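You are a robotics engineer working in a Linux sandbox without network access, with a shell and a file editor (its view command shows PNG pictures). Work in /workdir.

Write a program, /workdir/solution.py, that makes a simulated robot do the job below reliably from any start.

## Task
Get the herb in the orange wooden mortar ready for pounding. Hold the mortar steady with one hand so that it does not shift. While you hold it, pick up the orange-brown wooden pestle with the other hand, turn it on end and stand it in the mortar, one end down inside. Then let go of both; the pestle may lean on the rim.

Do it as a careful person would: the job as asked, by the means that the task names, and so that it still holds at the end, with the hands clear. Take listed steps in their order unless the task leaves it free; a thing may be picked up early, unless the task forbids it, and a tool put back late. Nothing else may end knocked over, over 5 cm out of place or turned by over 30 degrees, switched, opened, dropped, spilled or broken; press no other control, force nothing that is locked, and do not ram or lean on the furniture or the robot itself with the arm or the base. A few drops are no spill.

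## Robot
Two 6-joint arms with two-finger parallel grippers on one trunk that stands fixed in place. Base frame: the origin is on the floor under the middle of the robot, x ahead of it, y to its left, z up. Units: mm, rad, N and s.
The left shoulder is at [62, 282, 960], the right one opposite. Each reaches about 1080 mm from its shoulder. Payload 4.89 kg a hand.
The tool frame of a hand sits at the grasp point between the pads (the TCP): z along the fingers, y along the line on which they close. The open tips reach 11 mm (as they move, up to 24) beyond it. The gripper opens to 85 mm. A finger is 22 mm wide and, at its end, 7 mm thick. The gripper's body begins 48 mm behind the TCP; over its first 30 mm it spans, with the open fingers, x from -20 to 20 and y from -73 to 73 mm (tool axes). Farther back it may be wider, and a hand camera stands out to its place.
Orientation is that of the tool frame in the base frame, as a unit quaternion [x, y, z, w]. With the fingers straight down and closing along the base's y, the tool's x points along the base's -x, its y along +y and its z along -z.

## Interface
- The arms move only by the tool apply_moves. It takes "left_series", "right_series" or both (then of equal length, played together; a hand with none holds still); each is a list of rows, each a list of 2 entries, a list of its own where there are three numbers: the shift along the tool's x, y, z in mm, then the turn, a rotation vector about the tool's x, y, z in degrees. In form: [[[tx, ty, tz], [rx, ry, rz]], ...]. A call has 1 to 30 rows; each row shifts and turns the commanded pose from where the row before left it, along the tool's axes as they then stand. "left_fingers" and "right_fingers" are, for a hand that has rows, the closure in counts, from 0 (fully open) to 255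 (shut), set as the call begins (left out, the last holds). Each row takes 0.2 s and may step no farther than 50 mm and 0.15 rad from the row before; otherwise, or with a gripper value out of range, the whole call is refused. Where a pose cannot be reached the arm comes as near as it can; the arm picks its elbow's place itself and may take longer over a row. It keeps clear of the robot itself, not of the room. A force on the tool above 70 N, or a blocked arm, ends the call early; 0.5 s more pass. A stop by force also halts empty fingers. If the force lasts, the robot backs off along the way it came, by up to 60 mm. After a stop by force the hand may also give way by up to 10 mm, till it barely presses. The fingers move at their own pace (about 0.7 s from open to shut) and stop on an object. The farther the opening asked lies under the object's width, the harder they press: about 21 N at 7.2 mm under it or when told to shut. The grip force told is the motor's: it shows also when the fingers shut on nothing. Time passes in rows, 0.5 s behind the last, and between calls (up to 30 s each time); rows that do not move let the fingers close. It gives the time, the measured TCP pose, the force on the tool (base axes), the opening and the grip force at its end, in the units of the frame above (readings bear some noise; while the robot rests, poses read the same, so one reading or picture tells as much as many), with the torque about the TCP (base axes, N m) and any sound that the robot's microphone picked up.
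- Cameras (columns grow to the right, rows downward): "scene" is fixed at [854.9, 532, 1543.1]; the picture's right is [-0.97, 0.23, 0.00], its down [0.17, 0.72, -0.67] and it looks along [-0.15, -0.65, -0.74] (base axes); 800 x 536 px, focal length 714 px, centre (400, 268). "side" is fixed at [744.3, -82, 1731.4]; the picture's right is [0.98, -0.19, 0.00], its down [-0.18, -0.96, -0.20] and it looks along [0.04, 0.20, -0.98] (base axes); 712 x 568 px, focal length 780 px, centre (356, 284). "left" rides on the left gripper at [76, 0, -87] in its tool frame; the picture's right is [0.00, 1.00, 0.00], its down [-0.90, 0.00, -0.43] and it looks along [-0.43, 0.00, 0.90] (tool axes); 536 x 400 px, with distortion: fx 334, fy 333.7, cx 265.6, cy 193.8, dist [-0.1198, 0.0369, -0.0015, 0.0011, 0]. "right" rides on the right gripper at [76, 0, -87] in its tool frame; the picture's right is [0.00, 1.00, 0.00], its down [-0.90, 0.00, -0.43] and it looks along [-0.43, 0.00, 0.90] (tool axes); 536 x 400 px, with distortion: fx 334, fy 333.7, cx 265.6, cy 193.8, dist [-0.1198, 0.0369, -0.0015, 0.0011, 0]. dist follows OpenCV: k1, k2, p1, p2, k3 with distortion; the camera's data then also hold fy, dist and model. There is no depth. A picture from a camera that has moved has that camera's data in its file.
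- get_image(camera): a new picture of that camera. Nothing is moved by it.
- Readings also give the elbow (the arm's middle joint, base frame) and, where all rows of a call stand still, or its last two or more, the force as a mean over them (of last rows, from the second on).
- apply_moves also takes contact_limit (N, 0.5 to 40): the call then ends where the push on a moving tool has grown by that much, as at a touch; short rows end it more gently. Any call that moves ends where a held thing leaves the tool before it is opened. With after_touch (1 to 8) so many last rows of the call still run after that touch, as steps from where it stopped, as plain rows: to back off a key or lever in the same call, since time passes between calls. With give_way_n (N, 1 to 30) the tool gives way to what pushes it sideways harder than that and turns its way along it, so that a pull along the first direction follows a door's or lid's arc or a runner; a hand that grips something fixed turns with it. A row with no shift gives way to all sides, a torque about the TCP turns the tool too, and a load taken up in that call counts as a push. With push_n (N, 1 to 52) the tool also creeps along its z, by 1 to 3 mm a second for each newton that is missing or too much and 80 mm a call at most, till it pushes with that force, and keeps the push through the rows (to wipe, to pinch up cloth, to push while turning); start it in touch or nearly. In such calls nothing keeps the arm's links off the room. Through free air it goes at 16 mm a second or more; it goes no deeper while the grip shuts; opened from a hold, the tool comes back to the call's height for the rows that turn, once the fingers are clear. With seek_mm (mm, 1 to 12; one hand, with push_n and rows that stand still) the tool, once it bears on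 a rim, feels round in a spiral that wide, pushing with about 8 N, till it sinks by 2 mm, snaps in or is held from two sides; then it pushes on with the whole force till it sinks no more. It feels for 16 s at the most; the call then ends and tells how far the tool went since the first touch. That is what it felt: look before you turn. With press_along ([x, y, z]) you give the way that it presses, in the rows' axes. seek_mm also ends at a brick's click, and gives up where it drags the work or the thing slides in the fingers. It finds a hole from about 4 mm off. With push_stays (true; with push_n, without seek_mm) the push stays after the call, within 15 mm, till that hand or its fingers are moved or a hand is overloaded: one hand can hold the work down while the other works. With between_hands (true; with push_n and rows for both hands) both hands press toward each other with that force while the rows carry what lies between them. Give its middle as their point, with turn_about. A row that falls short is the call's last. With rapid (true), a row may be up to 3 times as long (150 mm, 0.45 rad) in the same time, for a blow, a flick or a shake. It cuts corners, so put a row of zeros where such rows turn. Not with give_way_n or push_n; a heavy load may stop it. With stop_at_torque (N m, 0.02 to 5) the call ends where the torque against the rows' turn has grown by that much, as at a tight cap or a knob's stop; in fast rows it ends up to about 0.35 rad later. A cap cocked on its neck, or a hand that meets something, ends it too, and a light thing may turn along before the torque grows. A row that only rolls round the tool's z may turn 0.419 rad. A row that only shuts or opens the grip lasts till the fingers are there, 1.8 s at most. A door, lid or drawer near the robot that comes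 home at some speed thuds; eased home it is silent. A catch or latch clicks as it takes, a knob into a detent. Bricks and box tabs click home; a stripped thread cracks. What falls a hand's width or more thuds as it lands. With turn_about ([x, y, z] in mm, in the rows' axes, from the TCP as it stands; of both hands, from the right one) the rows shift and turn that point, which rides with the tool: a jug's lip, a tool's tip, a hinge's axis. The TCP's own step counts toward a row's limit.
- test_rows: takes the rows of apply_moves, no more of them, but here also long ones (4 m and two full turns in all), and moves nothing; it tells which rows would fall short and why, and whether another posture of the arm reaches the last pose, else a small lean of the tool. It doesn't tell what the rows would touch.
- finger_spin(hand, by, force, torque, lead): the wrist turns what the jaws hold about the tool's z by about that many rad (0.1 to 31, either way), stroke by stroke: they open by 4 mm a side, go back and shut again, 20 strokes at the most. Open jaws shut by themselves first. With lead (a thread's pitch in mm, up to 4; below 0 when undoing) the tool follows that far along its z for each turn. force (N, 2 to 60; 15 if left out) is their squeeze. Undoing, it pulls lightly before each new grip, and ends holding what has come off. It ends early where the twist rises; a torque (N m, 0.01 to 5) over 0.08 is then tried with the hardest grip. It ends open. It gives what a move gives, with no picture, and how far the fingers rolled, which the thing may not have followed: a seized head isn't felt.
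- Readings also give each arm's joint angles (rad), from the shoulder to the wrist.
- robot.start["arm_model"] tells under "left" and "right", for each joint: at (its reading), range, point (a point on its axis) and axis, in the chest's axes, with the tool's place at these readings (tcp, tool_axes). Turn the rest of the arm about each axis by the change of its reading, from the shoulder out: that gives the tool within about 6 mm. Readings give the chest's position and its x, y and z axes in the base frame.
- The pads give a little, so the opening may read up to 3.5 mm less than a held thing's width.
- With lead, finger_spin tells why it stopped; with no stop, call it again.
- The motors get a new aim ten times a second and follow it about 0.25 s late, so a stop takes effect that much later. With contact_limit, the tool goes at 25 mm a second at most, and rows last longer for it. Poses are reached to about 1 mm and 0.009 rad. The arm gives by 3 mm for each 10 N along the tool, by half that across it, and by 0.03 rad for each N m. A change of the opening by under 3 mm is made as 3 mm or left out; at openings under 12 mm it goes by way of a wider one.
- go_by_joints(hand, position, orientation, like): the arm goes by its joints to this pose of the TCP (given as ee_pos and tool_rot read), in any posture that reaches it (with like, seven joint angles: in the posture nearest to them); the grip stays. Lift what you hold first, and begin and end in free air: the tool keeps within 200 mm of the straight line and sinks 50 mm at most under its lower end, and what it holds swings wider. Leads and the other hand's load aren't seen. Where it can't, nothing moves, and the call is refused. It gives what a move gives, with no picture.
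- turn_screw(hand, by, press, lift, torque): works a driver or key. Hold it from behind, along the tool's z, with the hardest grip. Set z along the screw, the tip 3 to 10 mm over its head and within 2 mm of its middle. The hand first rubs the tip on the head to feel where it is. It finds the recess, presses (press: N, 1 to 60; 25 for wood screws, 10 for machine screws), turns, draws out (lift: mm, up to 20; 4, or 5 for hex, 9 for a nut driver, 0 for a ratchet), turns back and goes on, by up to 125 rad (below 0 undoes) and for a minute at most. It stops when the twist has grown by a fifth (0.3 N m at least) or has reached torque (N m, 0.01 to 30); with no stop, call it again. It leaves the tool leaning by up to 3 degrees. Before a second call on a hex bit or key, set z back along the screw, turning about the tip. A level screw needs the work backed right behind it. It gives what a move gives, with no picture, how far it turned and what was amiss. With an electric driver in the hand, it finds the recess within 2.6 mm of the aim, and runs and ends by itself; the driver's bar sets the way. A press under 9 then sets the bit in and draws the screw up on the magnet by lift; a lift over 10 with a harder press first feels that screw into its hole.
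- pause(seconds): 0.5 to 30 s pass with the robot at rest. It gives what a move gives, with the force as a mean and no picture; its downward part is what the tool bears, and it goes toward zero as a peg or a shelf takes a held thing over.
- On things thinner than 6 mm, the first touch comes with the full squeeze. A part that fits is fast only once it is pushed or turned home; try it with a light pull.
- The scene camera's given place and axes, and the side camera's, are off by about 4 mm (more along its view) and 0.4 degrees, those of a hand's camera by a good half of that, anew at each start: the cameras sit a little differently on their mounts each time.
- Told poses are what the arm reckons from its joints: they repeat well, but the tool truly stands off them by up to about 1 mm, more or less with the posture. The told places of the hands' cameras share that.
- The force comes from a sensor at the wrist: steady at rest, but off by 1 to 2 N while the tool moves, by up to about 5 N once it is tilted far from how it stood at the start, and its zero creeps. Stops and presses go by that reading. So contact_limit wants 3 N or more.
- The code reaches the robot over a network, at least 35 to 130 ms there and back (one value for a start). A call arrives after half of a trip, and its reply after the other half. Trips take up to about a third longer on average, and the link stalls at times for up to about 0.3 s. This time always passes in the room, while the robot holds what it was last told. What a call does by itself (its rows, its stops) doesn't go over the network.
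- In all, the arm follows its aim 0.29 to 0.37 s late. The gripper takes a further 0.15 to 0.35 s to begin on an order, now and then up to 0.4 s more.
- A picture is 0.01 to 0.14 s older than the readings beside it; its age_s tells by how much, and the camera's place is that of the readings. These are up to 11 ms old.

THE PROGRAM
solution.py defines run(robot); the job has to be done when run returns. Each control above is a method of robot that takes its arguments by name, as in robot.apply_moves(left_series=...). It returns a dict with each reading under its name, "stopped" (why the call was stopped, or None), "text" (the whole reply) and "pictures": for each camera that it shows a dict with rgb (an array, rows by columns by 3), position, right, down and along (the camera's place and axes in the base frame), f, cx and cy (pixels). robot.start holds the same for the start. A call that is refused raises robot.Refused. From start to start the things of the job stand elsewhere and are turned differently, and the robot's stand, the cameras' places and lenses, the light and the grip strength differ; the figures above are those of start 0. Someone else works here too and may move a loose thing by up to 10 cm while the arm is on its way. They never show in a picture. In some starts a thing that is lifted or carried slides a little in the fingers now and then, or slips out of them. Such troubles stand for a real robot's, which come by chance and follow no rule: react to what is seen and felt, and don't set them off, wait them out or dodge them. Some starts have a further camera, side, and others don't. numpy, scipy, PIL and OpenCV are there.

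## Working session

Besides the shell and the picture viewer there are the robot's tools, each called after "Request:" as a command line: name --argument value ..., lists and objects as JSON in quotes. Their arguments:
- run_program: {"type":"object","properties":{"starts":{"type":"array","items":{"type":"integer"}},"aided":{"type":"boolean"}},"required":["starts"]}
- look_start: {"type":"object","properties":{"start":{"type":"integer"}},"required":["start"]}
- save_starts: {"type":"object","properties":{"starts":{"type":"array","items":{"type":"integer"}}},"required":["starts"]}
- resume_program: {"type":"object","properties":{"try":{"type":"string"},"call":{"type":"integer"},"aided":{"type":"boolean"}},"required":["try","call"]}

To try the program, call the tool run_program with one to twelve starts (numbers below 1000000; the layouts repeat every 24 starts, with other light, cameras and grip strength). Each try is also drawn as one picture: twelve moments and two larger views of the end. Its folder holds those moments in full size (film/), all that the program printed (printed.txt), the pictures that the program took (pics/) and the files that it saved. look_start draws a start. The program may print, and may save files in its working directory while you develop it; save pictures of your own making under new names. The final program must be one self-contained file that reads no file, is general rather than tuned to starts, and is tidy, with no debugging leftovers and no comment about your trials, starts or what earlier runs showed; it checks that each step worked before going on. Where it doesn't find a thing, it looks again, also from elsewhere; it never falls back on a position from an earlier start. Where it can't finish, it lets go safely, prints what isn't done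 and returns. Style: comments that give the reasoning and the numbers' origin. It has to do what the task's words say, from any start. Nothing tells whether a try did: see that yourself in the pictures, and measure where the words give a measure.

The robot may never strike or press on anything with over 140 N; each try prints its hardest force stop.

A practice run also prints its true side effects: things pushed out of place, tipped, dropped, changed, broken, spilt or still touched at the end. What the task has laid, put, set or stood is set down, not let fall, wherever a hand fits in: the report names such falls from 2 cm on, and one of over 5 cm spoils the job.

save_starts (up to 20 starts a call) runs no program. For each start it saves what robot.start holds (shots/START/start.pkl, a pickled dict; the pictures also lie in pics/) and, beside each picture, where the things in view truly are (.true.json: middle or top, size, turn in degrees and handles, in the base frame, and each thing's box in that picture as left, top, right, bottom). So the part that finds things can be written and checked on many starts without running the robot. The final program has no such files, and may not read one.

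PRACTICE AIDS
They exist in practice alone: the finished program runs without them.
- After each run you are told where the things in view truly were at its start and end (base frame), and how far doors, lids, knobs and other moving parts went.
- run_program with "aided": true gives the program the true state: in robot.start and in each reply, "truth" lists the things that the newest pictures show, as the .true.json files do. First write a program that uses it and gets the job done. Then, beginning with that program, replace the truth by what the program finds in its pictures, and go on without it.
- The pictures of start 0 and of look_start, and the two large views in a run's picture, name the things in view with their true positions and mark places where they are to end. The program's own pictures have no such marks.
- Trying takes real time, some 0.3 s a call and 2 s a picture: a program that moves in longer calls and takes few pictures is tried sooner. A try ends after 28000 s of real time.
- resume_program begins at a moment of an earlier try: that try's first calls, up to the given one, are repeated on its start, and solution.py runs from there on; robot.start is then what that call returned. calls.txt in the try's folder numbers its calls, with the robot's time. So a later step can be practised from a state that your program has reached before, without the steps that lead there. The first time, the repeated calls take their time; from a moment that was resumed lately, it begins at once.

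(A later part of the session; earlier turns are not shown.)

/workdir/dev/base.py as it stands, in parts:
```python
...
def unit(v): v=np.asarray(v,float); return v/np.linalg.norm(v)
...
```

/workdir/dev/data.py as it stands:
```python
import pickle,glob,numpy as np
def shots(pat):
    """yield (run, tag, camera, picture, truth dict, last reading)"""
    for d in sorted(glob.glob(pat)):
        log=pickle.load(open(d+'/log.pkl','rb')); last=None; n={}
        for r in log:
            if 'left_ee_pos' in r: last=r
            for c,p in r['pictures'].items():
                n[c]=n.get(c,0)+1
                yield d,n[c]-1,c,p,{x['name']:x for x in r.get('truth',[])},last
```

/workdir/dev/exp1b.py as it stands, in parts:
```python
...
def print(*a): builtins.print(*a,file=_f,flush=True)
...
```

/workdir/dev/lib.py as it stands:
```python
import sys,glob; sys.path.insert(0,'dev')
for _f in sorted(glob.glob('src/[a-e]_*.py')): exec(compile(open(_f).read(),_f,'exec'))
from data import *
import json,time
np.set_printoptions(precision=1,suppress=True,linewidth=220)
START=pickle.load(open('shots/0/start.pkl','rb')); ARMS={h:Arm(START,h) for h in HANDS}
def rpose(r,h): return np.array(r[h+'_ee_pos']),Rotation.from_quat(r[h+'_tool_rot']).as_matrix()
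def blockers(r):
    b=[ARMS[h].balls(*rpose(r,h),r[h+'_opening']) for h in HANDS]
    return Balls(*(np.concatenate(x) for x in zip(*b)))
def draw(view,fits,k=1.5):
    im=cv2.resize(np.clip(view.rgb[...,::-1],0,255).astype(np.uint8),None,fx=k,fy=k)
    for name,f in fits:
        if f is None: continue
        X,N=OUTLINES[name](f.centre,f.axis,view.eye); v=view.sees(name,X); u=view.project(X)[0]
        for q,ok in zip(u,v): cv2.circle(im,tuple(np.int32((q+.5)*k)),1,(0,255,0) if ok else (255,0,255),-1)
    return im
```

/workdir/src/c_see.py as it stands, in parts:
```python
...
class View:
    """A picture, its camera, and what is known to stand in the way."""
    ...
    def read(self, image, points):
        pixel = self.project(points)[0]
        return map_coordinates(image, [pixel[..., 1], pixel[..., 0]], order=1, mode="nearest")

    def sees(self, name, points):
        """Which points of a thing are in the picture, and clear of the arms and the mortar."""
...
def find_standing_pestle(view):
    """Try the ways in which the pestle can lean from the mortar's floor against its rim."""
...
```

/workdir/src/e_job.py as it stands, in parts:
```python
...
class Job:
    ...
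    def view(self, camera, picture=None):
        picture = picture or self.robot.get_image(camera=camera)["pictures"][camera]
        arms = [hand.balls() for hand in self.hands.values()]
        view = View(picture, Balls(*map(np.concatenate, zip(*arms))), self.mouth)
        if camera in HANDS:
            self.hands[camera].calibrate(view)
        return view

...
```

Request:
run_program --starts '[58,60,68,69,70,71,72,73]' --aided true

```text
start 58: the program crashed; ended at 26 s after 11 calls; force stops 0; side effects: none; picture: runs/016_start58/film.png
truly, at the start (base frame, mm): wooden mortar middle [896.0, -124.0, 805.0], turned -90.0 degrees; wooden pestle middle [913.0, 77.0, 766.0], turned 16.0 degrees; mortar top [896.0, -124.0, 776.0], turned -90.0 degrees; sealer plug middle [625.0, -229.0, 654.0], turned 0.0 degrees
truly, at the end (base frame, mm): wooden mortar middle [896.0, -124.0, 805.0], turned -90.0 degrees; wooden pestle middle [916.0, 76.0, 767.0], turned 16.0 degrees; mortar top [896.0, -124.0, 776.0], turned -90.0 degrees; sealed sachet middle [1015.0, 215.0, 796.0], turned -94.0 degrees; scale power key middle [992.0, -65.0, 762.0], slid to -0.0 (shut 0.0, open 1.0); sealed sachet middle [1014.0, 219.0, 797.0], turned -94.0 degrees; sealed sachet middle [1016.0, 223.0, 796.0], turned -94.0 degrees; sealed sachet middle [1016.0, 227.0, 797.0], turned -94.0 degrees; sealed sachet middle [1016.0, 232.0, 797.0], turned -94.0 degrees; sealed sachet middle [1013.0, 237.0, 797.0], turned -94.0 degrees; plastic spoon middle [1094.0, 53.0, 756.0], turned 97.0 degrees; sealed sachet middle [1014.0, 241.0, 796.0], turned -94.0 degrees; sealed sachet middle [1013.0, 245.0, 797.0], turned -94.0 degrees; sealed sachet middle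 [1013.0, 249.0, 796.0], turned -94.0 degrees; pocket scale middle [1018.0, -80.0, 757.0], turned -83.0 degrees; sealed sachet middle [1015.0, 254.0, 797.0], turned -94.0 degrees
truly, parts that move: scale power key slides from 0 (shut) to 1 (open) mm: -0 at the start, -0 to -0 on the way, -0 at the end; scale tare key slides from 0 (shut) to 1 (open) mm: -0 at the start, -0 to -0 on the way, -0 at the end
CASE pestle -130 10 175
Traceback (most recent call last):
  File "solution.py", line 1088, in run
    _run(Rec())
    ~~~~^^^^^^^
  File "solution.py", line 1132, in _run
    job.pick_pestle(); globals()['plan_grasp'] = pg
    ~~~~~~~~~~~~~~~^^
  File "solution.py", line 930, in pick_pestle
    hand.move(raised(hand.pose, 50), step=15)
    ~~~~~~~~~^^^^^^^^^^^^^^^^^^^^^^^^^^^^^^^^
  File "solution.py", line 735, in move
    raise Setback(f"the {self.name} hand was {self.readings['stopped']}")
<run_path>.Setback: the left hand was stopped in row 4 (left hand): the held thing left the tool; the commanded pose is now the measured one

start 60: the program ran to its end; ended at 118 s after 69 calls; force stops 0; side effects: none; picture: runs/016_start60/film.png
truly, at the start (base frame, mm): wooden mortar middle [896.0, -74.0, 805.0], turned -90.0 degrees; wooden pestle middle [913.0, 127.0, 766.0], turned 16.0 degrees; mortar top [896.0, -74.0, 776.0], turned -90.0 degrees; sealer plug middle [625.0, -179.0, 654.0], turned 0.0 degrees
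truly, at the end (base frame, mm): wooden mortar middle [896.0, -73.0, 805.0], turned -91.0 degrees; wooden pestle middle [913.0, -43.0, 871.0], turned -110.0 degrees; mortar top [896.0, -73.0, 776.0], turned -91.0 degrees; sealed sachet middle [1015.0, 265.0, 796.0], turned -94.0 degrees; sealed sachet middle [1014.0, 269.0, 797.0], turned -94.0 degrees; sealed sachet middle [1016.0, 273.0, 796.0], turned -94.0 degrees; sealer power key middle [968.0, -152.0, 770.0], slid to -0.0 (shut 0.0, open 2.0); sealed sachet middle [1016.0, 277.0, 797.0], turned -94.0 degrees; sealed sachet middle [1013.0, 287.0, 797.0], turned -94.0 degrees; sealed sachet middle [1016.0, 282.0, 797.0], turned -94.0 degrees; sealed sachet middle [1014.0, 291.0, 796.0], turned -94.0 degrees; sealed sachet middle [1013.0, 295.0, 797.0], turned -94.0 degrees; sealed sachet middle [1013.0, 299.0, 796.0], turned -94.0 degrees; sealed sachet middle [1015.0, 304.0, 797.0], turned -94.0 degrees; sealed sachet middle [1014.0, 308.0, 796.0], turned -94.0 degrees; sealed sachet middle [1015.0, 312.0, 797.0], turned -94.0 degrees
truly, parts that move: sealer power key slides from 0 (shut) to 2 (open) mm: -0 at the start, -0 to -0 on the way, -0 at the end; scale tare key slides from 0 (shut) to 1 (open) mm: -0 at the start, -0 to -0 on the way, -0 at the end; sealer jaw turns from 15 (shut) to 0 (open) degrees: 14.7 at the start, 14.7 to 14.7 on the way, 14.7 at the end; scale power key slides from 0 (shut) to 1 (open) mm: -0 at the start, -0 to -0 on the way, -0 at the end
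CASE drop_turn 0 0 0
Setback: dropped by harness.
The pestle's end is seen 6 mm off; the hand allows for it.
Done: the pestle stands in the mortar and both hands are clear.

start 68: the program ran to its end; ended at 114 s after 62 calls; force stops 0; side effects: none; picture: runs/016_start68/film.png
truly, at the start (base frame, mm): wooden mortar middle [946.0, -124.0, 805.0], turned -90.0 degrees; wooden pestle middle [963.0, 77.0, 766.0], turned 16.0 degrees; mortar top [946.0, -124.0, 776.0], turned -90.0 degrees; sealer plug middle [675.0, -229.0, 654.0], turned 0.0 degrees
truly, at the end (base frame, mm): wooden mortar middle [946.0, -123.0, 805.0], turned -91.0 degrees; wooden pestle middle [947.0, -97.0, 858.0], turned -81.0 degrees; mortar top [946.0, -123.0, 776.0], turned -91.0 degrees; sealer power key middle [1018.0, -202.0, 770.0], slid to -0.0 (shut 0.0, open 2.0); sealed sachet middle [1064.0, 219.0, 797.0], turned -94.0 degrees; sealed sachet middle [1066.0, 223.0, 796.0], turned -94.0 degrees; sealed sachet middle [1066.0, 227.0, 797.0], turned -94.0 degrees; sealed sachet middle [1063.0, 237.0, 797.0], turned -94.0 degrees; sealed sachet middle [1066.0, 232.0, 797.0], turned -94.0 degrees; sealed sachet middle [1064.0, 241.0, 796.0], turned -94.0 degrees; sealed sachet middle [1063.0, 245.0, 797.0], turned -94.0 degrees; sealed sachet middle [1063.0, 249.0, 796.0], turned -94.0 degrees; sealed sachet middle [1065.0, 254.0, 797.0], turned -94.0 degrees; sealed sachet middle [1064.0, 258.0, 796.0], turned -94.0 degrees; sealed sachet middle [1065.0, 262.0, 797.0], turned -94.0 degrees; sealed sachet middle [1066.0, 266.0, 797.0], turned -94.0 degrees
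truly, parts that move: sealer power key slides from 0 (shut) to 2 (open) mm: -0 at the start, -0 to -0 on the way, -0 at the end; scale tare key slides from 0 (shut) to 1 (open) mm: -0 at the start, -0 to -0 on the way, -0 at the end; sealer jaw turns from 15 (shut) to 0 (open) degrees: 14.7 at the start, 14.7 to 14.7 on the way, 14.7 at the end; scale power key slides from 0 (shut) to 1 (open) mm: -0 at the start, -0 to -0 on the way, -0 at the end
CASE drop_turn 0 0 0
Setback: dropped by harness.
The pestle's end is seen 6 mm off; the hand allows for it.
Done: the pestle stands in the mortar and both hands are clear.

start 69: the program ran to its end; ended at 226 s after 121 calls; force stops 0; side effects: none; picture: runs/016_start69/film.png
truly, at the start (base frame, mm): wooden mortar middle [946.0, -124.0, 805.0], turned -90.0 degrees; wooden pestle middle [963.0, 77.0, 766.0], turned 16.0 degrees; mortar top [946.0, -124.0, 776.0], turned -90.0 degrees; sealer plug middle [675.0, -229.0, 654.0], turned 0.0 degrees
truly, at the end (base frame, mm): wooden mortar middle [948.0, -124.0, 805.0], turned -91.0 degrees; wooden pestle middle [961.0, 155.0, 767.0], turned -81.0 degrees; mortar top [948.0, -124.0, 776.0], turned -91.0 degrees; sealed sachet middle [1066.0, 270.0, 797.0], turned -94.0 degrees; sealed sachet middle [1067.0, 280.0, 797.0], turned -94.0 degrees; sealed sachet middle [1066.0, 266.0, 797.0], turned -94.0 degrees; sealed sachet middle [1065.0, 262.0, 797.0], turned -94.0 degrees; sealed sachet middle [1067.0, 292.0, 797.0], turned -94.0 degrees; sealed sachet middle [1066.0, 275.0, 795.0], turned -94.0 degrees; sealed sachet middle [1066.0, 254.0, 797.0], turned -94.0 degrees; sealed sachet middle [1068.0, 300.0, 797.0], turned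 -94.0 degrees; sealed sachet middle [1064.0, 245.0, 797.0], turned -94.0 degrees; sealed sachet middle [1067.0, 288.0, 796.0], turned -94.0 degrees; sealed sachet middle [1065.0, 258.0, 796.0], turned -94.0 degrees; sealed sachet middle [1068.0, 296.0, 796.0], turned -94.0 degrees; sealed sachet middle [1064.0, 249.0, 796.0], turned -94.0 degrees
truly, parts that move: scale tare key slides from 0 (shut) to 1 (open) mm: -0 at the start, -0 to -0 on the way, -0 at the end; sealer jaw turns from 15 (shut) to 0 (open) degrees: 14.7 at the start, 14.7 to 14.7 on the way, 14.7 at the end; scale power key slides from 0 (shut) to 1 (open) mm: -0 at the start, -0 to -0 on the way, -0 at the end; sealer power key slides from 0 (shut) to 2 (open) mm: -0 at the start, -0 to -0 on the way, -0 at the end
CASE drop_turn 0 0 0
Setback: the left hand was stopped in row 4 (left hand): the held thing left the tool; the commanded pose is now the measured one.
Setback: dropped by harness.
Setback: the left hand was stopped in row 15 (left hand): the force on the tool changed by as much as was asked; the commanded pose now lies on the row's line, as far along as the tool got.
Setback: the left hand was stopped in row 15 (left hand): the force on the tool changed by as much as was asked; the commanded pose now lies on the row's line, as far along as the tool got.
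Setback: the left hand was stopped in row 14 (left hand): the force on the tool changed by as much as was asked; the commanded pose now lies on the row's line, as far along as the tool got.
Setback: the left hand was stopped in row 14 (left hand): the force on the tool changed by as much as was asked; the commanded pose now lies on the row's line, as far along as the tool got.
Setback: the left hand was stopped in row 16 (left hand): the force on the tool changed by as much as was asked; the commanded pose now lies on the row's line, as far along as the tool got.
Setback: the left hand was stopped in row 14 (left hand): the force on the tool changed by as much as was asked; the commanded pose now lies on the row's line, as far along as the tool got.
Setback: the left hand was stopped in row 15 (left hand): the force on the tool changed by as much as was asked; the commanded pose now lies on the row's line, as far along as the tool got.
Setback: the left hand was stopped in row 15 (left hand): the force on the tool changed by as much as was asked; the commanded pose now lies on the row's line, as far along as the tool got.
Setback: the left hand was stopped in row 14 (left hand): the force on the tool changed by as much as was asked; the commanded pose now lies on the row's line, as far along as the tool got.
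Setback: the left hand was stopped in row 15 (left hand): the force on the tool changed by as much as was asked; the commanded pose now lies on the row's line, as far along as the tool got.
Not done: the pestle has not been stood in the mortar, because there were too many setbacks.

start 70: the program ran to its end; ended at 110 s after 62 calls; force stops 0; side effects: none; picture: runs/016_start70/film.png
truly, at the start (base frame, mm): wooden mortar middle [946.0, -124.0, 805.0], turned -90.0 degrees; wooden pestle middle [963.0, 77.0, 766.0], turned 16.0 degrees; mortar top [946.0, -124.0, 776.0], turned -90.0 degrees; sealer plug middle [675.0, -229.0, 654.0], turned 0.0 degrees; sealer power key middle [1018.0, -202.0, 770.0], slid to -0.0 (shut 0.0, open 2.0)
truly, at the end (base frame, mm): wooden mortar middle [946.0, -124.0, 805.0], turned -90.0 degrees; wooden pestle middle [962.0, -94.0, 872.0], turned -125.0 degrees; mortar top [946.0, -124.0, 776.0], turned -90.0 degrees; sealer power key middle [1018.0, -202.0, 770.0], slid to -0.0 (shut 0.0, open 2.0); heat sealer middle [1048.0, -181.0, 760.0], turned 24.0 degrees; sealer jaw middle [1056.0, -150.0, 760.0], turned to 14.7 degrees (shut 15.0, open 0.0); sealed sachet middle [1065.0, 215.0, 796.0], turned -94.0 degrees; sealed sachet middle [1064.0, 219.0, 797.0], turned -94.0 degrees; sealed sachet middle [1066.0, 223.0, 796.0], turned -94.0 degrees; scale tare key middle [1047.0, -101.0, 762.0], slid to -0.0 (shut 0.0, open 1.0); sealed sachet middle [1066.0, 227.0, 797.0], turned -94.0 degrees; sealed sachet middle [1063.0, 237.0, 797.0], turned -94.0 degrees; sealed sachet middle [1066.0, 232.0, 797.0], turned -94.0 degrees; scale power key middle [1042.0, -65.0, 762.0], slid to -0.0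 (shut 0.0, open 1.0); sealed sachet middle [1064.0, 241.0, 796.0], turned -94.0 degrees; sealed sachet middle [1063.0, 245.0, 797.0], turned -94.0 degrees
truly, parts that move: sealer power key slides from 0 (shut) to 2 (open) mm: -0 at the start, -0 to -0 on the way, -0 at the end; scale tare key slides from 0 (shut) to 1 (open) mm: -0 at the start, -0 to -0 on the way, -0 at the end; sealer jaw turns from 15 (shut) to 0 (open) degrees: 14.7 at the start, 14.7 to 14.7 on the way, 14.7 at the end; scale power key slides from 0 (shut) to 1 (open) mm: -0 at the start, -0 to -0 on the way, -0 at the end
CASE drop_mid 2 0 0
Setback: dropped by harness.
Done: the pestle stands in the mortar and both hands are clear.

start 71: the program ran to its end; ended at 112 s after 69 calls; force stops 0; side effects: none; picture: runs/016_start71/film.png
truly, at the start (base frame, mm): wooden mortar middle [946.0, -124.0, 805.0], turned -90.0 degrees; wooden pestle middle [963.0, 77.0, 766.0], turned 16.0 degrees; mortar top [946.0, -124.0, 776.0], turned -90.0 degrees; sealer plug middle [675.0, -229.0, 654.0], turned 0.0 degrees
truly, at the end (base frame, mm): wooden mortar middle [947.0, -124.0, 805.0], turned -91.0 degrees; wooden pestle middle [1128.0, 93.0, 782.0], turned 149.0 degrees; mortar top [947.0, -124.0, 776.0], turned -91.0 degrees; sealer power key middle [1018.0, -202.0, 770.0], slid to -0.0 (shut 0.0, open 2.0); heat sealer middle [1048.0, -181.0, 760.0], turned 24.0 degrees; sealer jaw middle [1056.0, -149.0, 760.0], turned to 14.7 degrees (shut 15.0, open 0.0); sealed sachet middle [1064.0, 219.0, 797.0], turned -94.0 degrees; scale tare key middle [1047.0, -101.0, 762.0], slid to -0.0 (shut 0.0, open 1.0); sealed sachet middle [1066.0, 223.0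, 796.0], turned -94.0 degrees; sealed sachet middle [1066.0, 227.0, 797.0], turned -94.0 degrees; sealed sachet middle [1066.0, 232.0, 797.0], turned -94.0 degrees; sealed sachet middle [1063.0, 237.0, 797.0], turned -94.0 degrees; sealed sachet middle [1064.0, 241.0, 796.0], turned -94.0 degrees; sealed sachet middle [1063.0, 246.0, 797.0], turned -94.0 degrees; sealed sachet middle [1063.0, 249.0, 796.0], turned -94.0 degrees; sealed sachet middle [1065.0, 254.0, 797.0], turned -94.0 degrees
truly, parts that move: sealer power key slides from 0 (shut) to 2 (open) mm: -0 at the start, -0 to -0 on the way, -0 at the end; scale tare key slides from 0 (shut) to 1 (open) mm: -0 at the start, -0 to -0 on the way, -0 at the end; sealer jaw turns from 15 (shut) to 0 (open) degrees: 14.7 at the start, 14.7 to 14.7 on the way, 14.7 at the end; scale power key slides from 0 (shut) to 1 (open) mm: -0 at the start, -0 to -0 on the way, -0 at the end
CASE drop_mid 8 0 0
Setback: the left hand was stopped in row 1 (left hand): the held thing left the tool; the commanded pose is now the measured one.
Setback: the left hand was stopped in row 6 (left hand): the held thing left the tool; the commanded pose is now the measured one.
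Setback: dropped by harness.
Not done: the pestle has not been stood in the mortar, because the pestle lies where the free hand cannot take it.

start 72: the program ran to its end; ended at 163 s after 100 calls; force stops 0; side effects: none; picture: runs/016_start72/film.png
truly, at the start (base frame, mm): wooden mortar middle [896.0, -74.0, 805.0], turned -90.0 degrees; wooden pestle middle [913.0, 127.0, 766.0], turned 16.0 degrees; mortar top [896.0, -74.0, 776.0], turned -90.0 degrees; sealer plug middle [625.0, -179.0, 654.0], turned 0.0 degrees
truly, at the end (base frame, mm): wooden mortar middle [895.0, -74.0, 805.0], turned -89.0 degrees; wooden pestle middle [900.0, -40.0, 871.0], turned -97.0 degrees; mortar top [895.0, -74.0, 776.0], turned -89.0 degrees; sealer power key middle [968.0, -152.0, 770.0], slid to -0.0 (shut 0.0, open 2.0); heat sealer middle [998.0, -131.0, 760.0], turned 24.0 degrees; sealed sachet middle [1016.0, 273.0, 796.0], turned -94.0 degrees; sealed sachet middle [1016.0, 277.0, 797.0], turned -94.0 degrees; sealed sachet middle [1013.0, 287.0, 797.0], turned -94.0 degrees; sealed sachet middle [1016.0, 282.0, 797.0], turned -94.0 degrees; sealer jaw middle [1006.0, -100.0, 760.0], turned to 14.7 degrees (shut 15.0, open 0.0); sealed sachet middle [1013.0, 295.0, 797.0], turned -94.0 degrees; sealed sachet middle [1013.0, 299.0, 796.0], turned -94.0 degrees; sealed sachet middle [1015.0, 304.0, 797.0], turned -94.0 degrees; scale tare key middle [997.0, -51.0, 762.0], slid to -0.0 (shut 0.0, open 1.0); sealed sachet middle [1015.0, 312.0, 797.0], turned -94.0 degrees; sealed sachet middle [1016.0, 316.0, 797.0], turned -94.0 degrees
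truly, parts that move: sealer power key slides from 0 (shut) to 2 (open) mm: -0 at the start, -0 to -0 on the way, -0 at the end; sealer jaw turns from 15 (shut) to 0 (open) degrees: 14.7 at the start, 14.7 to 14.7 on the way, 14.7 at the end; scale tare key slides from 0 (shut) to 1 (open) mm: -0 at the start, -0 to -0 on the way, -0 at the end; scale power key slides from 0 (shut) to 1 (open) mm: -0 at the start, -0 to -0 on the way, -0 at the end
CASE drop_mid 0 0 0
Setback: the left hand was stopped in row 4 (left hand): the held thing left the tool; the commanded pose is now the measured one.
Setback: dropped by harness.
Setback: the left hand was stopped in row 5 (left hand): the held thing left the tool; the commanded pose is now the measured one.
The pestle's end is seen 13 mm off; the hand allows for it.
The pestle's end is seen 8 mm off; the hand allows for it.
Done: the pestle stands in the mortar and both hands are clear.

start 73: the program ran to its end; ended at 59 s after 33 calls; force stops 0; side effects: pestle was dropped, not set down; picture: runs/016_start73/film.png
truly, at the start (base frame, mm): wooden mortar middle [896.0, -124.0, 805.0], turned -90.0 degrees; wooden pestle middle [913.0, 77.0, 766.0], turned 16.0 degrees; mortar top [896.0, -124.0, 776.0], turned -90.0 degrees; sealer plug middle [625.0, -229.0, 654.0], turned 0.0 degrees
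truly, at the end (base frame, mm): wooden mortar middle [896.0, -125.0, 805.0], turned -90.0 degrees; wooden pestle middle [915.0, 26.0, 767.0], turned 84.0 degrees; mortar top [896.0, -125.0, 776.0], turned -90.0 degrees; sealer power key middle [968.0, -202.0, 770.0], slid to -0.0 (shut 0.0, open 2.0); heat sealer middle [998.0, -181.0, 760.0], turned 24.0 degrees; sealer jaw middle [1006.0, -150.0, 760.0], turned to 14.7 degrees (shut 15.0, open 0.0); scale tare key middle [997.0, -101.0, 762.0], slid to -0.0 (shut 0.0, open 1.0); sealed sachet middle [1015.0, 215.0, 796.0], turned -94.0 degrees; sealed sachet middle [1014.0, 219.0, 797.0], turned -94.0 degrees; sealed sachet middle [1016.0, 223.0, 796.0], turned -94.0 degrees; sealed sachet middle [1016.0, 227.0, 797.0], turned -94.0 degrees; sealed sachet middle [1016.0, 232.0, 797.0], turned -94.0 degrees; sealed sachet middle [1013.0, 237.0, 797.0], turned -94.0 degrees; scale power key middle [993.0, -65.0, 762.0], slid to -0.0 (shut 0.0, open 1.0); sealed sachet middle [1014.0, 241.0, 796.0], turned -94.0 degrees; sealed sachet middle [1013.0, 245.0, 797.0], turned -94.0 degrees
truly, parts that move: scale tare key slides from 0 (shut) to 1 (open) mm: -0 at the start, -0 to -0 on the way, -0 at the end; sealer jaw turns from 15 (shut) to 0 (open) degrees: 14.7 at the start, 14.7 to 14.7 on the way, 14.7 at the end; scale power key slides from 0 (shut) to 1 (open) mm: -0 at the start, -0 to -0 on the way, -0 at the end; sealer power key slides from 0 (shut) to 2 (open) mm: -0 at the start, -0 to -0 on the way, -0 at the end
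CASE drop_mid 5 0 0
Setback: dropped by harness.
Done: the pestle stands in the mortar and both hands are clear.
```

```bash
cd /workdir; for f in $(grep -l "held thing left" runs/*/out.txt); do echo $f; grep -B2 "^[0-9].*held thing left" $f | grep "^[0-9]" | sed 's/ F \[.*\] o / o /' | cut -c1-120; done 2>/dev/null | tail -75
```

```text
runs/006_start3/out.txt
runs/006_start4/out.txt
runs/010_start48/out.txt
16 pick_pestle/set_fingers left 1 t 35.5 [874.5, 115.3, 778.7] o 32.5 16.1  []
17 pick_pestle/move left 4 t 37.2 [873.9, 115.3, 828.9] o 21.7 16.1 stopped in row 4 (left hand): the held thing left th
runs/010_start50/out.txt
17 pick_pestle/move left 4 t 37.5 [924.1, 67.5, 826.8] o 32.4 16.0  []
18 travel/move left 6 t 39.2 [924.3, 66.6, 957.6] o 0.0 16.0 stopped in row 4 (left hand): the held thing left the tool;
runs/010_start52/out.txt
17 pick_pestle/set_fingers left 1 t 37.1 [871.6, 64.3, 779.0] o 32.5 16.3  []
18 pick_pestle/move left 4 t 38.7 [871.5, 64.7, 828.3] o 0.0 16.3 stopped in row 4 (left hand): the held thing left the 
30 pick_pestle/move left 4 t 61.6 [863.9, 62.8, 829.3] o 30.8 16.3  []
31 travel/move left 6 t 62.4 [863.6, 62.7, 836.9] o 0.0 16.3 stopped in row 1 (left hand): the held thing left the tool;
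43 pick_pestle/move left 4 t 87.0 [854.9, 58.4, 828.6] o 32.8 16.3  []
44 travel/move left 6 t 88.7 [855.3, 58.2, 974.7] o 0.0 16.3 stopped in row 5 (left hand): the held thing left the tool;
runs/012_start52/out.txt
19 pick_pestle/set_fingers left 1 t 38.4 [874.8, 65.6, 778.1] o 32.5 16.0  []
20 pick_pestle/move left 4 t 39.8 [874.8, 65.8, 828.0] o 0.0 16.0 stopped in row 4 (left hand): the held thing left the 
runs/015_start57/out.txt
11 pick_pestle/move left 4 t 26.5 [911.9, 127.7, 826.5] o 32.9 85.2  []
12 _run/move left 16 t 30.4 [812.0, 168.0, 826.9] o 0.0 85.2 stopped in row 16 (left hand): the held thing left the tool
runs/015_start58/out.txt
49 travel/move left 1 t 108.1 [766.9, 134.7, 1030.1] o 32.3 15.8  []
50 travel/move left 1 t 109.2 [765.5, 121.0, 1029.0] o 0.0 15.8 stopped in row 1 (left hand): the held thing left the to
runs/015_start65/out.txt
10 pick_pestle/set_fingers left 1 t 22.9 [959.9, 76.0, 777.9] o 32.8 85.2  []
11 pick_pestle/move left 4 t 24.4 [959.7, 76.0, 828.1] o 0.0 85.2 stopped in row 4 (left hand): the held thing left the 
runs/016_start58/out.txt
10 pick_pestle/set_fingers left 1 t 24.7 [911.9, 77.0, 777.3] o 32.7 85.1  []
11 pick_pestle/move left 4 t 26.0 [911.8, 77.2, 827.1] o 0.0 85.1 stopped in row 4 (left hand): the held thing left the 
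runs/016_start69/out.txt
18 pick_pestle/set_fingers left 1 t 36.3 [923.7, 65.8, 777.3] o 32.3 16.4  []
19 pick_pestle/move left 4 t 37.9 [923.2, 66.4, 827.1] o 0.0 16.4 stopped in row 4 (left hand): the held thing left the 
runs/016_start71/out.txt
19 move/move left 4 t 37.9 [925.6, 65.0, 828.6] o 27.2 15.5  []
20 move/move left 6 t 38.7 [925.6, 65.0, 831.9] o 0.0 15.5 stopped in row 1 (left hand): the held thing left the tool; t
37 move/move left 4 t 65.8 [913.1, 63.3, 828.4] o 32.8 15.5  []
38 move/move left 6 t 67.7 [913.5, 63.5, 1026.3] o 0.0 15.5 stopped in row 6 (left hand): the held thing left the tool; 
runs/016_start72/out.txt
18 pick_pestle/set_fingers left 1 t 35.9 [873.6, 116.1, 777.2] o 32.3 16.3  []
19 move/move left 4 t 37.5 [873.5, 116.0, 827.8] o 22.0 16.3 stopped in row 4 (left hand): the held thing left the tool;
56 move/move left 4 t 92.9 [884.7, 168.3, 827.2] o 32.7 16.3  []
57 move/move left 6 t 94.5 [884.8, 167.4, 972.2] o 0.0 16.3 stopped in row 5 (left hand): the held thing left the tool; 
```

```bash
cd /workdir; tail -22 runs/016_start73/out.txt | cut -c1-200; ls runs/016_start73/pics | tail
```

```text
     as_held [[85.92, -0.0, 86.67], [-0.77, 0.0, -0.64]]
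19 move/move left 4 t 39.1 [873.9, 66.6, 826.4] F [-1.3, 1.4, -0.9] [0.8, -0.1, -0.1] o 32.4 16.1  []
20 move/move left 6 t 41.3 [872.9, 65.8, 1031.6] F [-0.5, 0.9, -1.0] [0.5, -0.1, -0.2] o 32.4 16.1  []
21 move/move left 2 t 42.4 [922.3, 71.1, 1032.5] F [-1.3, 1.0, -0.2] [0.0, -0.6, 0.5] o 32.4 16.1  []
22 move/move left 10 t 45.2 [922.7, 71.4, 1032.8] F [1.7, 0.6, -0.9] [0.3, -0.7, -0.1] o 32.4 16.1  []
23 move/set_fingers left 1 t 46.6 [922.7, 71.2, 1032.5] F [1.1, 0.8, 1.0] [1.0, -0.2, 0.0] o 45.1 16.1  []
24 move/set_fingers left 1 t 48.7 [922.7, 71.2, 1032.5] F [1.7, 0.8, 1.1] [1.2, -0.4, 0.1] o 0.0 16.1  []
>> Setback: dropped by harness.
25 get_image {'camera': 'left'} [('wooden mortar', [896.0, -125.0, 806.0], -90.0, 0), ('wooden pestle', [919.0, 27.0, 767.0], 82.0, 115)]
     find_standing_pestle None
26 get_image {'camera': 'scene'} [('wooden mortar', [896.0, -125.0, 806.0], -90.0, 0), ('wooden pestle', [919.0, 27.0, 767.0], 82.0, 114)]
     find_standing_pestle [[926.46, -83.45, 865.86], [-0.3, -0.64, -0.71], 0.95, 0.43, 0.38]
27 let_go/set_fingers right 1 t 51.1 [916.8, -173.5, 861.3] F [1.7, 0.7, 1.0] [0.6, -0.1, -0.2] o 0.0 36.4  []
28 let_go/back_off left 5 t 52.9 [891.3, 100.5, 1087.0] F [2.0, 1.0, 0.9] [0.9, 0.3, -0.2] o 0.0 36.4  []
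29 withdraw/back_off right 5 t 54.6 [873.0, -200.9, 907.7] F [2.1, 0.4, 0.6] [1.2, 0.6, -0.6] o 0.0 36.4  []
30 let_go/withdraw right 3 t 56.0 [872.1, -200.7, 979.8] F [2.0, 0.9, 0.7] [0.2, 0.3, -0.7] o 0.0 36.4  []
31 let_go/back_off right 5 t 57.8 [827.3, -227.0, 1026.3] F [1.6, 0.9, -0.1] [0.5, 0.3, -0.5] o 0.0 36.4  []
32 get_image {'camera': 'right'} [('wooden mortar', [896.0, -125.0, 805.0], -90.0, 0), ('wooden pestle', [915.0, 26.0, 767.0], 84.0, 114)]
     find_standing_pestle None
33 get_image {'camera': 'scene'} [('wooden mortar', [896.0, -125.0, 805.0], -90.0, 0), ('wooden pestle', [915.0, 26.0, 767.0], 84.0, 114)]
     find_standing_pestle [[925.47, -82.84, 866.81], [-0.26, -0.62, -0.74], 0.9, 0.43, 0.41]
>> Done: the pestle stands in the mortar and both hands are clear.
018_left.json
018_left.png
032_left.json
032_left.png
033_scene.json
033_scene.png
040_right.json
040_right.png
041_scene.json
041_scene.png
```

```bash
cd /workdir; tail -32 runs/016_start68/out.txt | cut -c1-190; python - <<'EOF'
import cv2
im=cv2.imread('runs/016_start73/pics/033_scene.png'); cv2.imwrite('dev/x.png',cv2.resize(im[150:400,250:560],None,fx=3,fy=3))
EOF
```

```text
39 pick_pestle/move left 4 t 74.3 [961.5, 56.8, 935.7] F [1.5, 1.3, 0.7] [3.0, -2.1, -1.3] o 32.8 16.0  []
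40 travel/move left 3 t 75.7 [961.7, 56.8, 1031.8] F [1.4, 1.6, 0.5] [3.0, -2.3, -1.2] o 32.8 16.0  []
41 travel/move left 1 t 76.7 [971.2, 72.1, 1031.4] F [1.4, 1.9, 0.8] [3.1, -2.0, -1.3] o 32.8 16.0  []
42 turn_on_end/move left 5 t 78.4 [971.3, 73.6, 1031.9] F [2.2, 1.5, 2.2] [2.5, -2.5, -1.5] o 32.8 16.0  []
43 get_image {'camera': 'left'} [('wooden mortar', [946.0, -123.0, 806.0], -91.0, 0), ('wooden pestle', [974.0, 63.0, 993.0], -122.0, 96)]
     fit_held_pestle [[976.15, 60.08, 992.16], [-0.1, -0.03, -0.99], 0.83, 0.59, 0.66]
     as_held [[89.44, 0.0, 82.88], [-0.81, -0.0, -0.58]]
>> The pestle's end is seen 6 mm off; the hand allows for it.
44 lower_pestle/move left 7 t 81.2 [940.1, -80.7, 1028.9] F [2.2, 2.0, 2.2] [3.3, -2.2, -1.1] o 32.8 16.0  []
45 get_image {'camera': 'left'} [('wooden mortar', [946.0, -123.0, 806.0], -91.0, 0), ('wooden pestle', [944.0, -96.0, 992.0], -82.0, 100)]
     fit_held_pestle [[944.52, -98.76, 991.0], [0.01, -0.14, -0.99], 0.93, 0.65, 0.59]
     as_held [[88.86, 0.0, 84.06], [-0.8, -0.0, -0.6]]
46 <genexpr>/lower_pestle left 20 t 86.4 [939.5, -85.3, 930.1] F [2.4, 1.8, 3.5] [2.8, -2.3, -1.0] o 32.8 16.0  []
47 lower_pestle/feel left 30 t 90.9 [940.5, -86.1, 909.6] F [2.1, 2.1, 4.7] [3.0, -2.2, -1.3] o 32.8 16.0 stopped in row 20 (left hand): the force on the tool changed by as much as was asked
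48 stand_pestle/<genexpr> left 29 t 96.2 [941.0, -62.3, 907.2] F [2.5, 1.9, 2.8] [2.6, -1.3, -1.1] o 32.8 16.0 stopped in row 24 (left hand): the force on the tool changed by as much as was 
49 lower_pestle/feel left 8 t 97.7 [940.7, -64.0, 902.9] F [2.9, -0.4, 4.2] [3.3, -0.9, -1.3] o 32.8 16.0 stopped in row 5 (left hand): the force on the tool changed by as much as was asked;
50 get_image {'camera': 'scene'} [('wooden mortar', [946.0, -123.0, 806.0], -91.0, 0), ('wooden pestle', [945.0, -88.0, 870.0], -81.0, 116)]
51 stand_pestle/set_fingers left 1 t 99.1 [940.2, -62.8, 903.8] F [2.2, 1.8, 4.3] [3.3, -1.5, -1.5] o 35.9 16.0  []
52 stand_pestle/set_fingers left 1 t 100.5 [940.5, -61.9, 903.9] F [2.0, 2.0, 3.8] [3.3, -1.7, -1.8] o 53.8 16.0  []
53 stand_pestle/back_off left 5 t 102.4 [922.8, 0.1, 928.7] F [2.6, 1.6, 4.2] [3.0, -2.3, -1.6] o 53.8 16.0  []
54 get_image {'camera': 'left'} [('wooden mortar', [946.0, -123.0, 805.0], -91.0, 0), ('wooden pestle', [947.0, -97.0, 858.0], -81.0, 123)]
     find_standing_pestle [[947.08, -99.36, 857.56], [0.1, -0.62, -0.78], 0.94, 0.4, 0.42]
55 let_go/set_fingers right 1 t 104.9 [967.9, -172.3, 859.3] F [2.5, 1.7, 4.2] [3.0, -1.6, -1.4] o 53.8 36.3  []
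56 withdraw/back_off left 5 t 106.6 [904.2, 62.2, 955.2] F [2.4, 1.5, 4.2] [3.1, -1.6, -1.8] o 53.8 36.3  []
57 let_go/withdraw left 1 t 107.6 [904.1, 62.3, 978.1] F [2.6, 1.8, 4.2] [2.8, -1.8, -1.6] o 53.8 36.3  []
58 let_go/back_off left 5 t 109.3 [885.5, 125.1, 1003.1] F [2.8, 1.8, 3.9] [3.0, -1.4, -1.3] o 53.8 36.3  []
59 withdraw/back_off right 5 t 111.0 [923.8, -199.3, 906.2] F [2.8, 1.7, 4.0] [3.2, -2.0, -1.2] o 53.8 36.3  []
60 let_go/withdraw right 3 t 112.3 [923.4, -199.3, 978.1] F [2.6, 1.6, 4.1] [3.3, -1.8, -2.2] o 53.8 36.3  []
61 let_go/back_off right 5 t 114.1 [878.7, -225.9, 1024.7] F [2.5, 1.4, 4.2] [3.2, -2.1, -2.0] o 53.8 36.3  []
62 get_image {'camera': 'right'} [('wooden mortar', [946.0, -123.0, 805.0], -91.0, 0), ('wooden pestle', [947.0, -97.0, 858.0], -81.0, 123)]
     find_standing_pestle [[945.19, -101.38, 858.97], [0.16, -0.55, -0.82], 0.98, 0.4, 0.41]
>> Done: the pestle stands in the mortar and both hands are clear.
```

View /workdir/dev/x.png

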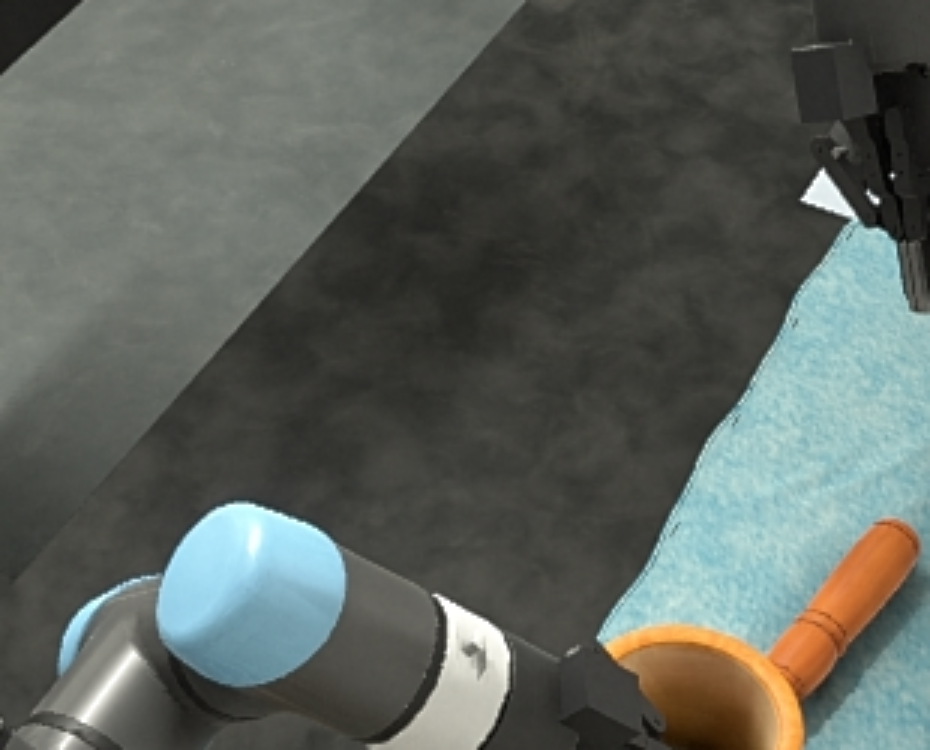

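```bash
cd /workdir; cat > dev/t_stand.py <<'EOF'
exec(open('dev/lib.py').read())
def share(view, f):
    up = f.axis*np.sign(f.axis[2])
    s0 = (view.mouth[2]-f.centre[2])/up[2]
    out=[]
    for s in (-30,-20,-10,0,10,20,30):
        p = f.centre+(s0+s)*up
        side = unit(np.cross(up,p-view.eye))
        pts = p+np.array([-8,0,8])[:,None]*side
        m=view.mouth; view.mouth=None; free=view.sees('pestle',pts); view.mouth=m
        out.append('%.1f%s'%(view.read(view.likeness['pestle'],pts).mean(),' ' if free.all() else '*'))
    return ' '.join(out)
for d in sorted(glob.glob(sys.argv[1])):
    try: log=pickle.load(open(d+'/log.pkl','rb'))
    except Exception: continue
    L={int(l.split()[0]):n for n,l in enumerate(open(d+'/out.txt').read().splitlines()) if l[0].isdigit()}
    lines=open(d+'/out.txt').read().splitlines()
    last=None
    for i,r in enumerate(log):
        if 'left_ee_pos' in r: last=r
        if i and r.get('pictures') and i in L and L[i]+1<len(lines) and 'find_standing' in lines[L[i]+1]:
            T={x['name']:x for x in r.get('truth',[])}
            ms=[l for l in lines[:L[i]] if 'find_mortar [[' in l]
            mouth=np.array(eval(ms[-1].split('find_mortar')[1])[0])
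            for c,p in r['pictures'].items():
                v=View(p,blockers(last),mouth); f=find_standing_pestle(v)
                if f or ('wooden pestle' in T and T['wooden pestle']['centre'][2]>850):
                    print(d[5:],i,c,T.get('wooden pestle',{}).get('centre',[0,0,0])[2],f and (np.round(f[2:],2).tolist(),share(v,f)))
EOF
timeout 550 python dev/t_stand.py 'runs/01[2-6]_*'
```

```text
012_start46 36 left 870.0 ([1.0, 0.48, 0.18], '0.1  0.1  0.8  1.0  1.0  1.0  1.0 ')
012_start46 44 right 870.0 ([0.97, 0.48, 0.42], '1.0  1.0  1.0  1.0  1.0  1.0  1.0 ')
012_start47 36 left 871.0 ([1.0, 0.49, 0.2], '0.1  0.0  0.2  1.0  0.9  1.0  1.0 ')
012_start47 44 right 871.0 ([0.96, 0.48, 0.46], '1.0  1.0  1.0  1.0  0.9  1.0  1.0 ')
012_start48 34 left 871.0 ([1.0, 0.49, 0.18], '0.0  0.1  0.5  1.0  1.0  1.0  1.0 ')
012_start48 42 right 871.0 ([1.0, 0.51, 0.32], '1.0  1.0  1.0  1.0  1.0  1.0  1.0 ')
012_start51 34 left 871.0 ([1.0, 0.48, 0.2], '0.1  0.1  0.8  1.0  1.0  1.0  1.0 ')
012_start51 42 right 871.0 ([0.97, 0.49, 0.31], '1.0  1.0  1.0  1.0  1.0  1.0  1.0 ')
012_start52 51 left 871.0 ([1.0, 0.49, 0.31], '0.1  0.1  0.4  1.0  0.9  1.0  1.0 ')
012_start52 59 right 871.0 ([1.0, 0.48, 0.35], '1.0  1.0  1.0  1.0  0.9  1.0  1.0 ')
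012_start57 34 left 872.0 ([1.0, 0.49, 0.23], '0.1  0.0  0.2  1.0  1.0  1.0  1.0 ')
012_start57 42 right 872.0 ([1.0, 0.5, 0.38], '1.0  1.0  1.0  1.0  1.0  1.0  1.0 ')
012_start58 34 left 871.0 ([1.0, 0.51, 0.26], '0.1  0.1  0.1  1.0  0.9  1.0  1.0 ')
012_start58 42 right 871.0 ([0.99, 0.5, 0.42], '1.0  1.0  1.0  1.0  0.9  1.0  1.0 ')
012_start59 36 left 871.0 ([1.0, 0.48, 0.2], '0.2  0.2  0.6  1.0  0.9  1.0  1.0 ')
012_start59 44 right 871.0 ([0.94, 0.47, 0.4], '1.0  1.0  1.0  1.0  0.9  1.0  1.0 ')
014_start60 79 left 871.0 ([1.0, 0.49, 0.25], '0.0  0.0  0.4  1.0  0.9  1.0  1.0 ')
014_start60 87 right 871.0 ([0.88, 0.42, 0.43], '1.0  1.0  1.0  1.0  1.0  1.0  1.0 ')
014_start61 60 left 870.0 ([1.0, 0.45, 0.26], '0.0  0.1  0.7  1.0  1.0  1.0  1.0 ')
014_start61 68 right 870.0 ([1.0, 0.5, 0.32], '1.0  1.0  1.0  1.0  1.0  1.0  1.0 ')
014_start62 59 left 870.0 ([1.0, 0.53, 0.18], '0.0  0.1  0.1  0.9  0.9  1.0  1.0 ')
014_start62 67 right 870.0 ([1.0, 0.48, 0.31], '1.0  1.0  1.0  1.0  1.0  1.0  1.0 ')
014_start63 55 left 870.0 ([1.0, 0.52, 0.18], '0.1  0.1  0.1  1.0  0.9  1.0  1.0 ')
014_start63 63 right 870.0 ([0.99, 0.49, 0.3], '1.0  1.0  1.0  1.0  1.0  1.0  1.0 ')
014_start64 53 left 871.0 ([1.0, 0.55, 0.18], '0.3  0.1  0.1  0.1  1.0  1.0  1.0 ')
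014_start64 61 right 871.0 ([1.0, 0.49, 0.51], '1.0  1.0  1.0  1.0  1.0  1.0  1.0 ')
014_start65 59 left 858.0 None
014_start65 60 scene 858.0 ([0.98, 0.42, 0.21], '0.7* 1.0  1.0  1.0  1.0  1.0  1.0 ')
014_start65 68 right 858.0 ([1.0, 0.42, 0.4], '1.0  1.0  1.0  1.0  1.0  1.0  1.0 ')
015_start61 27 left 873.0 None
015_start61 28 scene 873.0 ([0.95, 0.3, 0.31], '1.0* 1.0  1.0  1.0  1.0  1.0  1.0 ')
015_start61 34 right 873.0 ([1.0, 0.45, 0.23], '1.0  1.0  1.0  1.0  1.0  1.0  1.0 ')
015_start63 85 left 872.0 ([1.0, 0.49, 0.15], '0.2  0.2  0.8  1.0  1.0  1.0  1.0 ')
015_start63 93 right 872.0 ([1.0, 0.51, 0.28], '1.0  1.0  1.0  1.0  1.0  1.0  1.0 ')
016_start60 61 left 871.0 ([0.99, 0.51, 0.3], '0.0  0.0  0.3  1.0  1.0  1.0  1.0 ')
016_start60 69 right 871.0 ([0.98, 0.47, 0.39], '1.0  1.0  1.0  1.0  1.0  1.0  1.0 ')
016_start68 54 left 858.0 ([0.95, 0.41, 0.42], '0.1  0.1  0.1  1.0  1.0  1.0  0.9 ')
016_start68 62 right 858.0 ([0.93, 0.4, 0.43], '1.0  1.0  1.0  1.0  1.0  1.0  1.0 ')
016_start70 54 left 872.0 ([0.98, 0.46, 0.25], '0.0  0.6  1.0  1.0  1.0  1.0  1.0 ')
016_start70 62 right 872.0 ([1.0, 0.5, 0.22], '1.0  1.0  1.0  1.0  1.0  1.0  1.0 ')
016_start72 92 left 871.0 ([1.0, 0.48, 0.26], '0.1  0.1  0.7  1.0  1.0  1.0  1.0 ')
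016_start72 100 right 871.0 ([0.99, 0.5, 0.34], '1.0  1.0  1.0  1.0  1.0  1.0  1.0 ')
016_start73 26 scene 767.0 ([0.93, 0.43, 0.38], '0.1  0.2  0.3  0.1  0.0  0.8  1.0 ')
016_start73 33 scene 767.0 ([0.9, 0.43, 0.41], '0.0  0.2  0.3  0.0  0.0  1.0  1.0 ')
```

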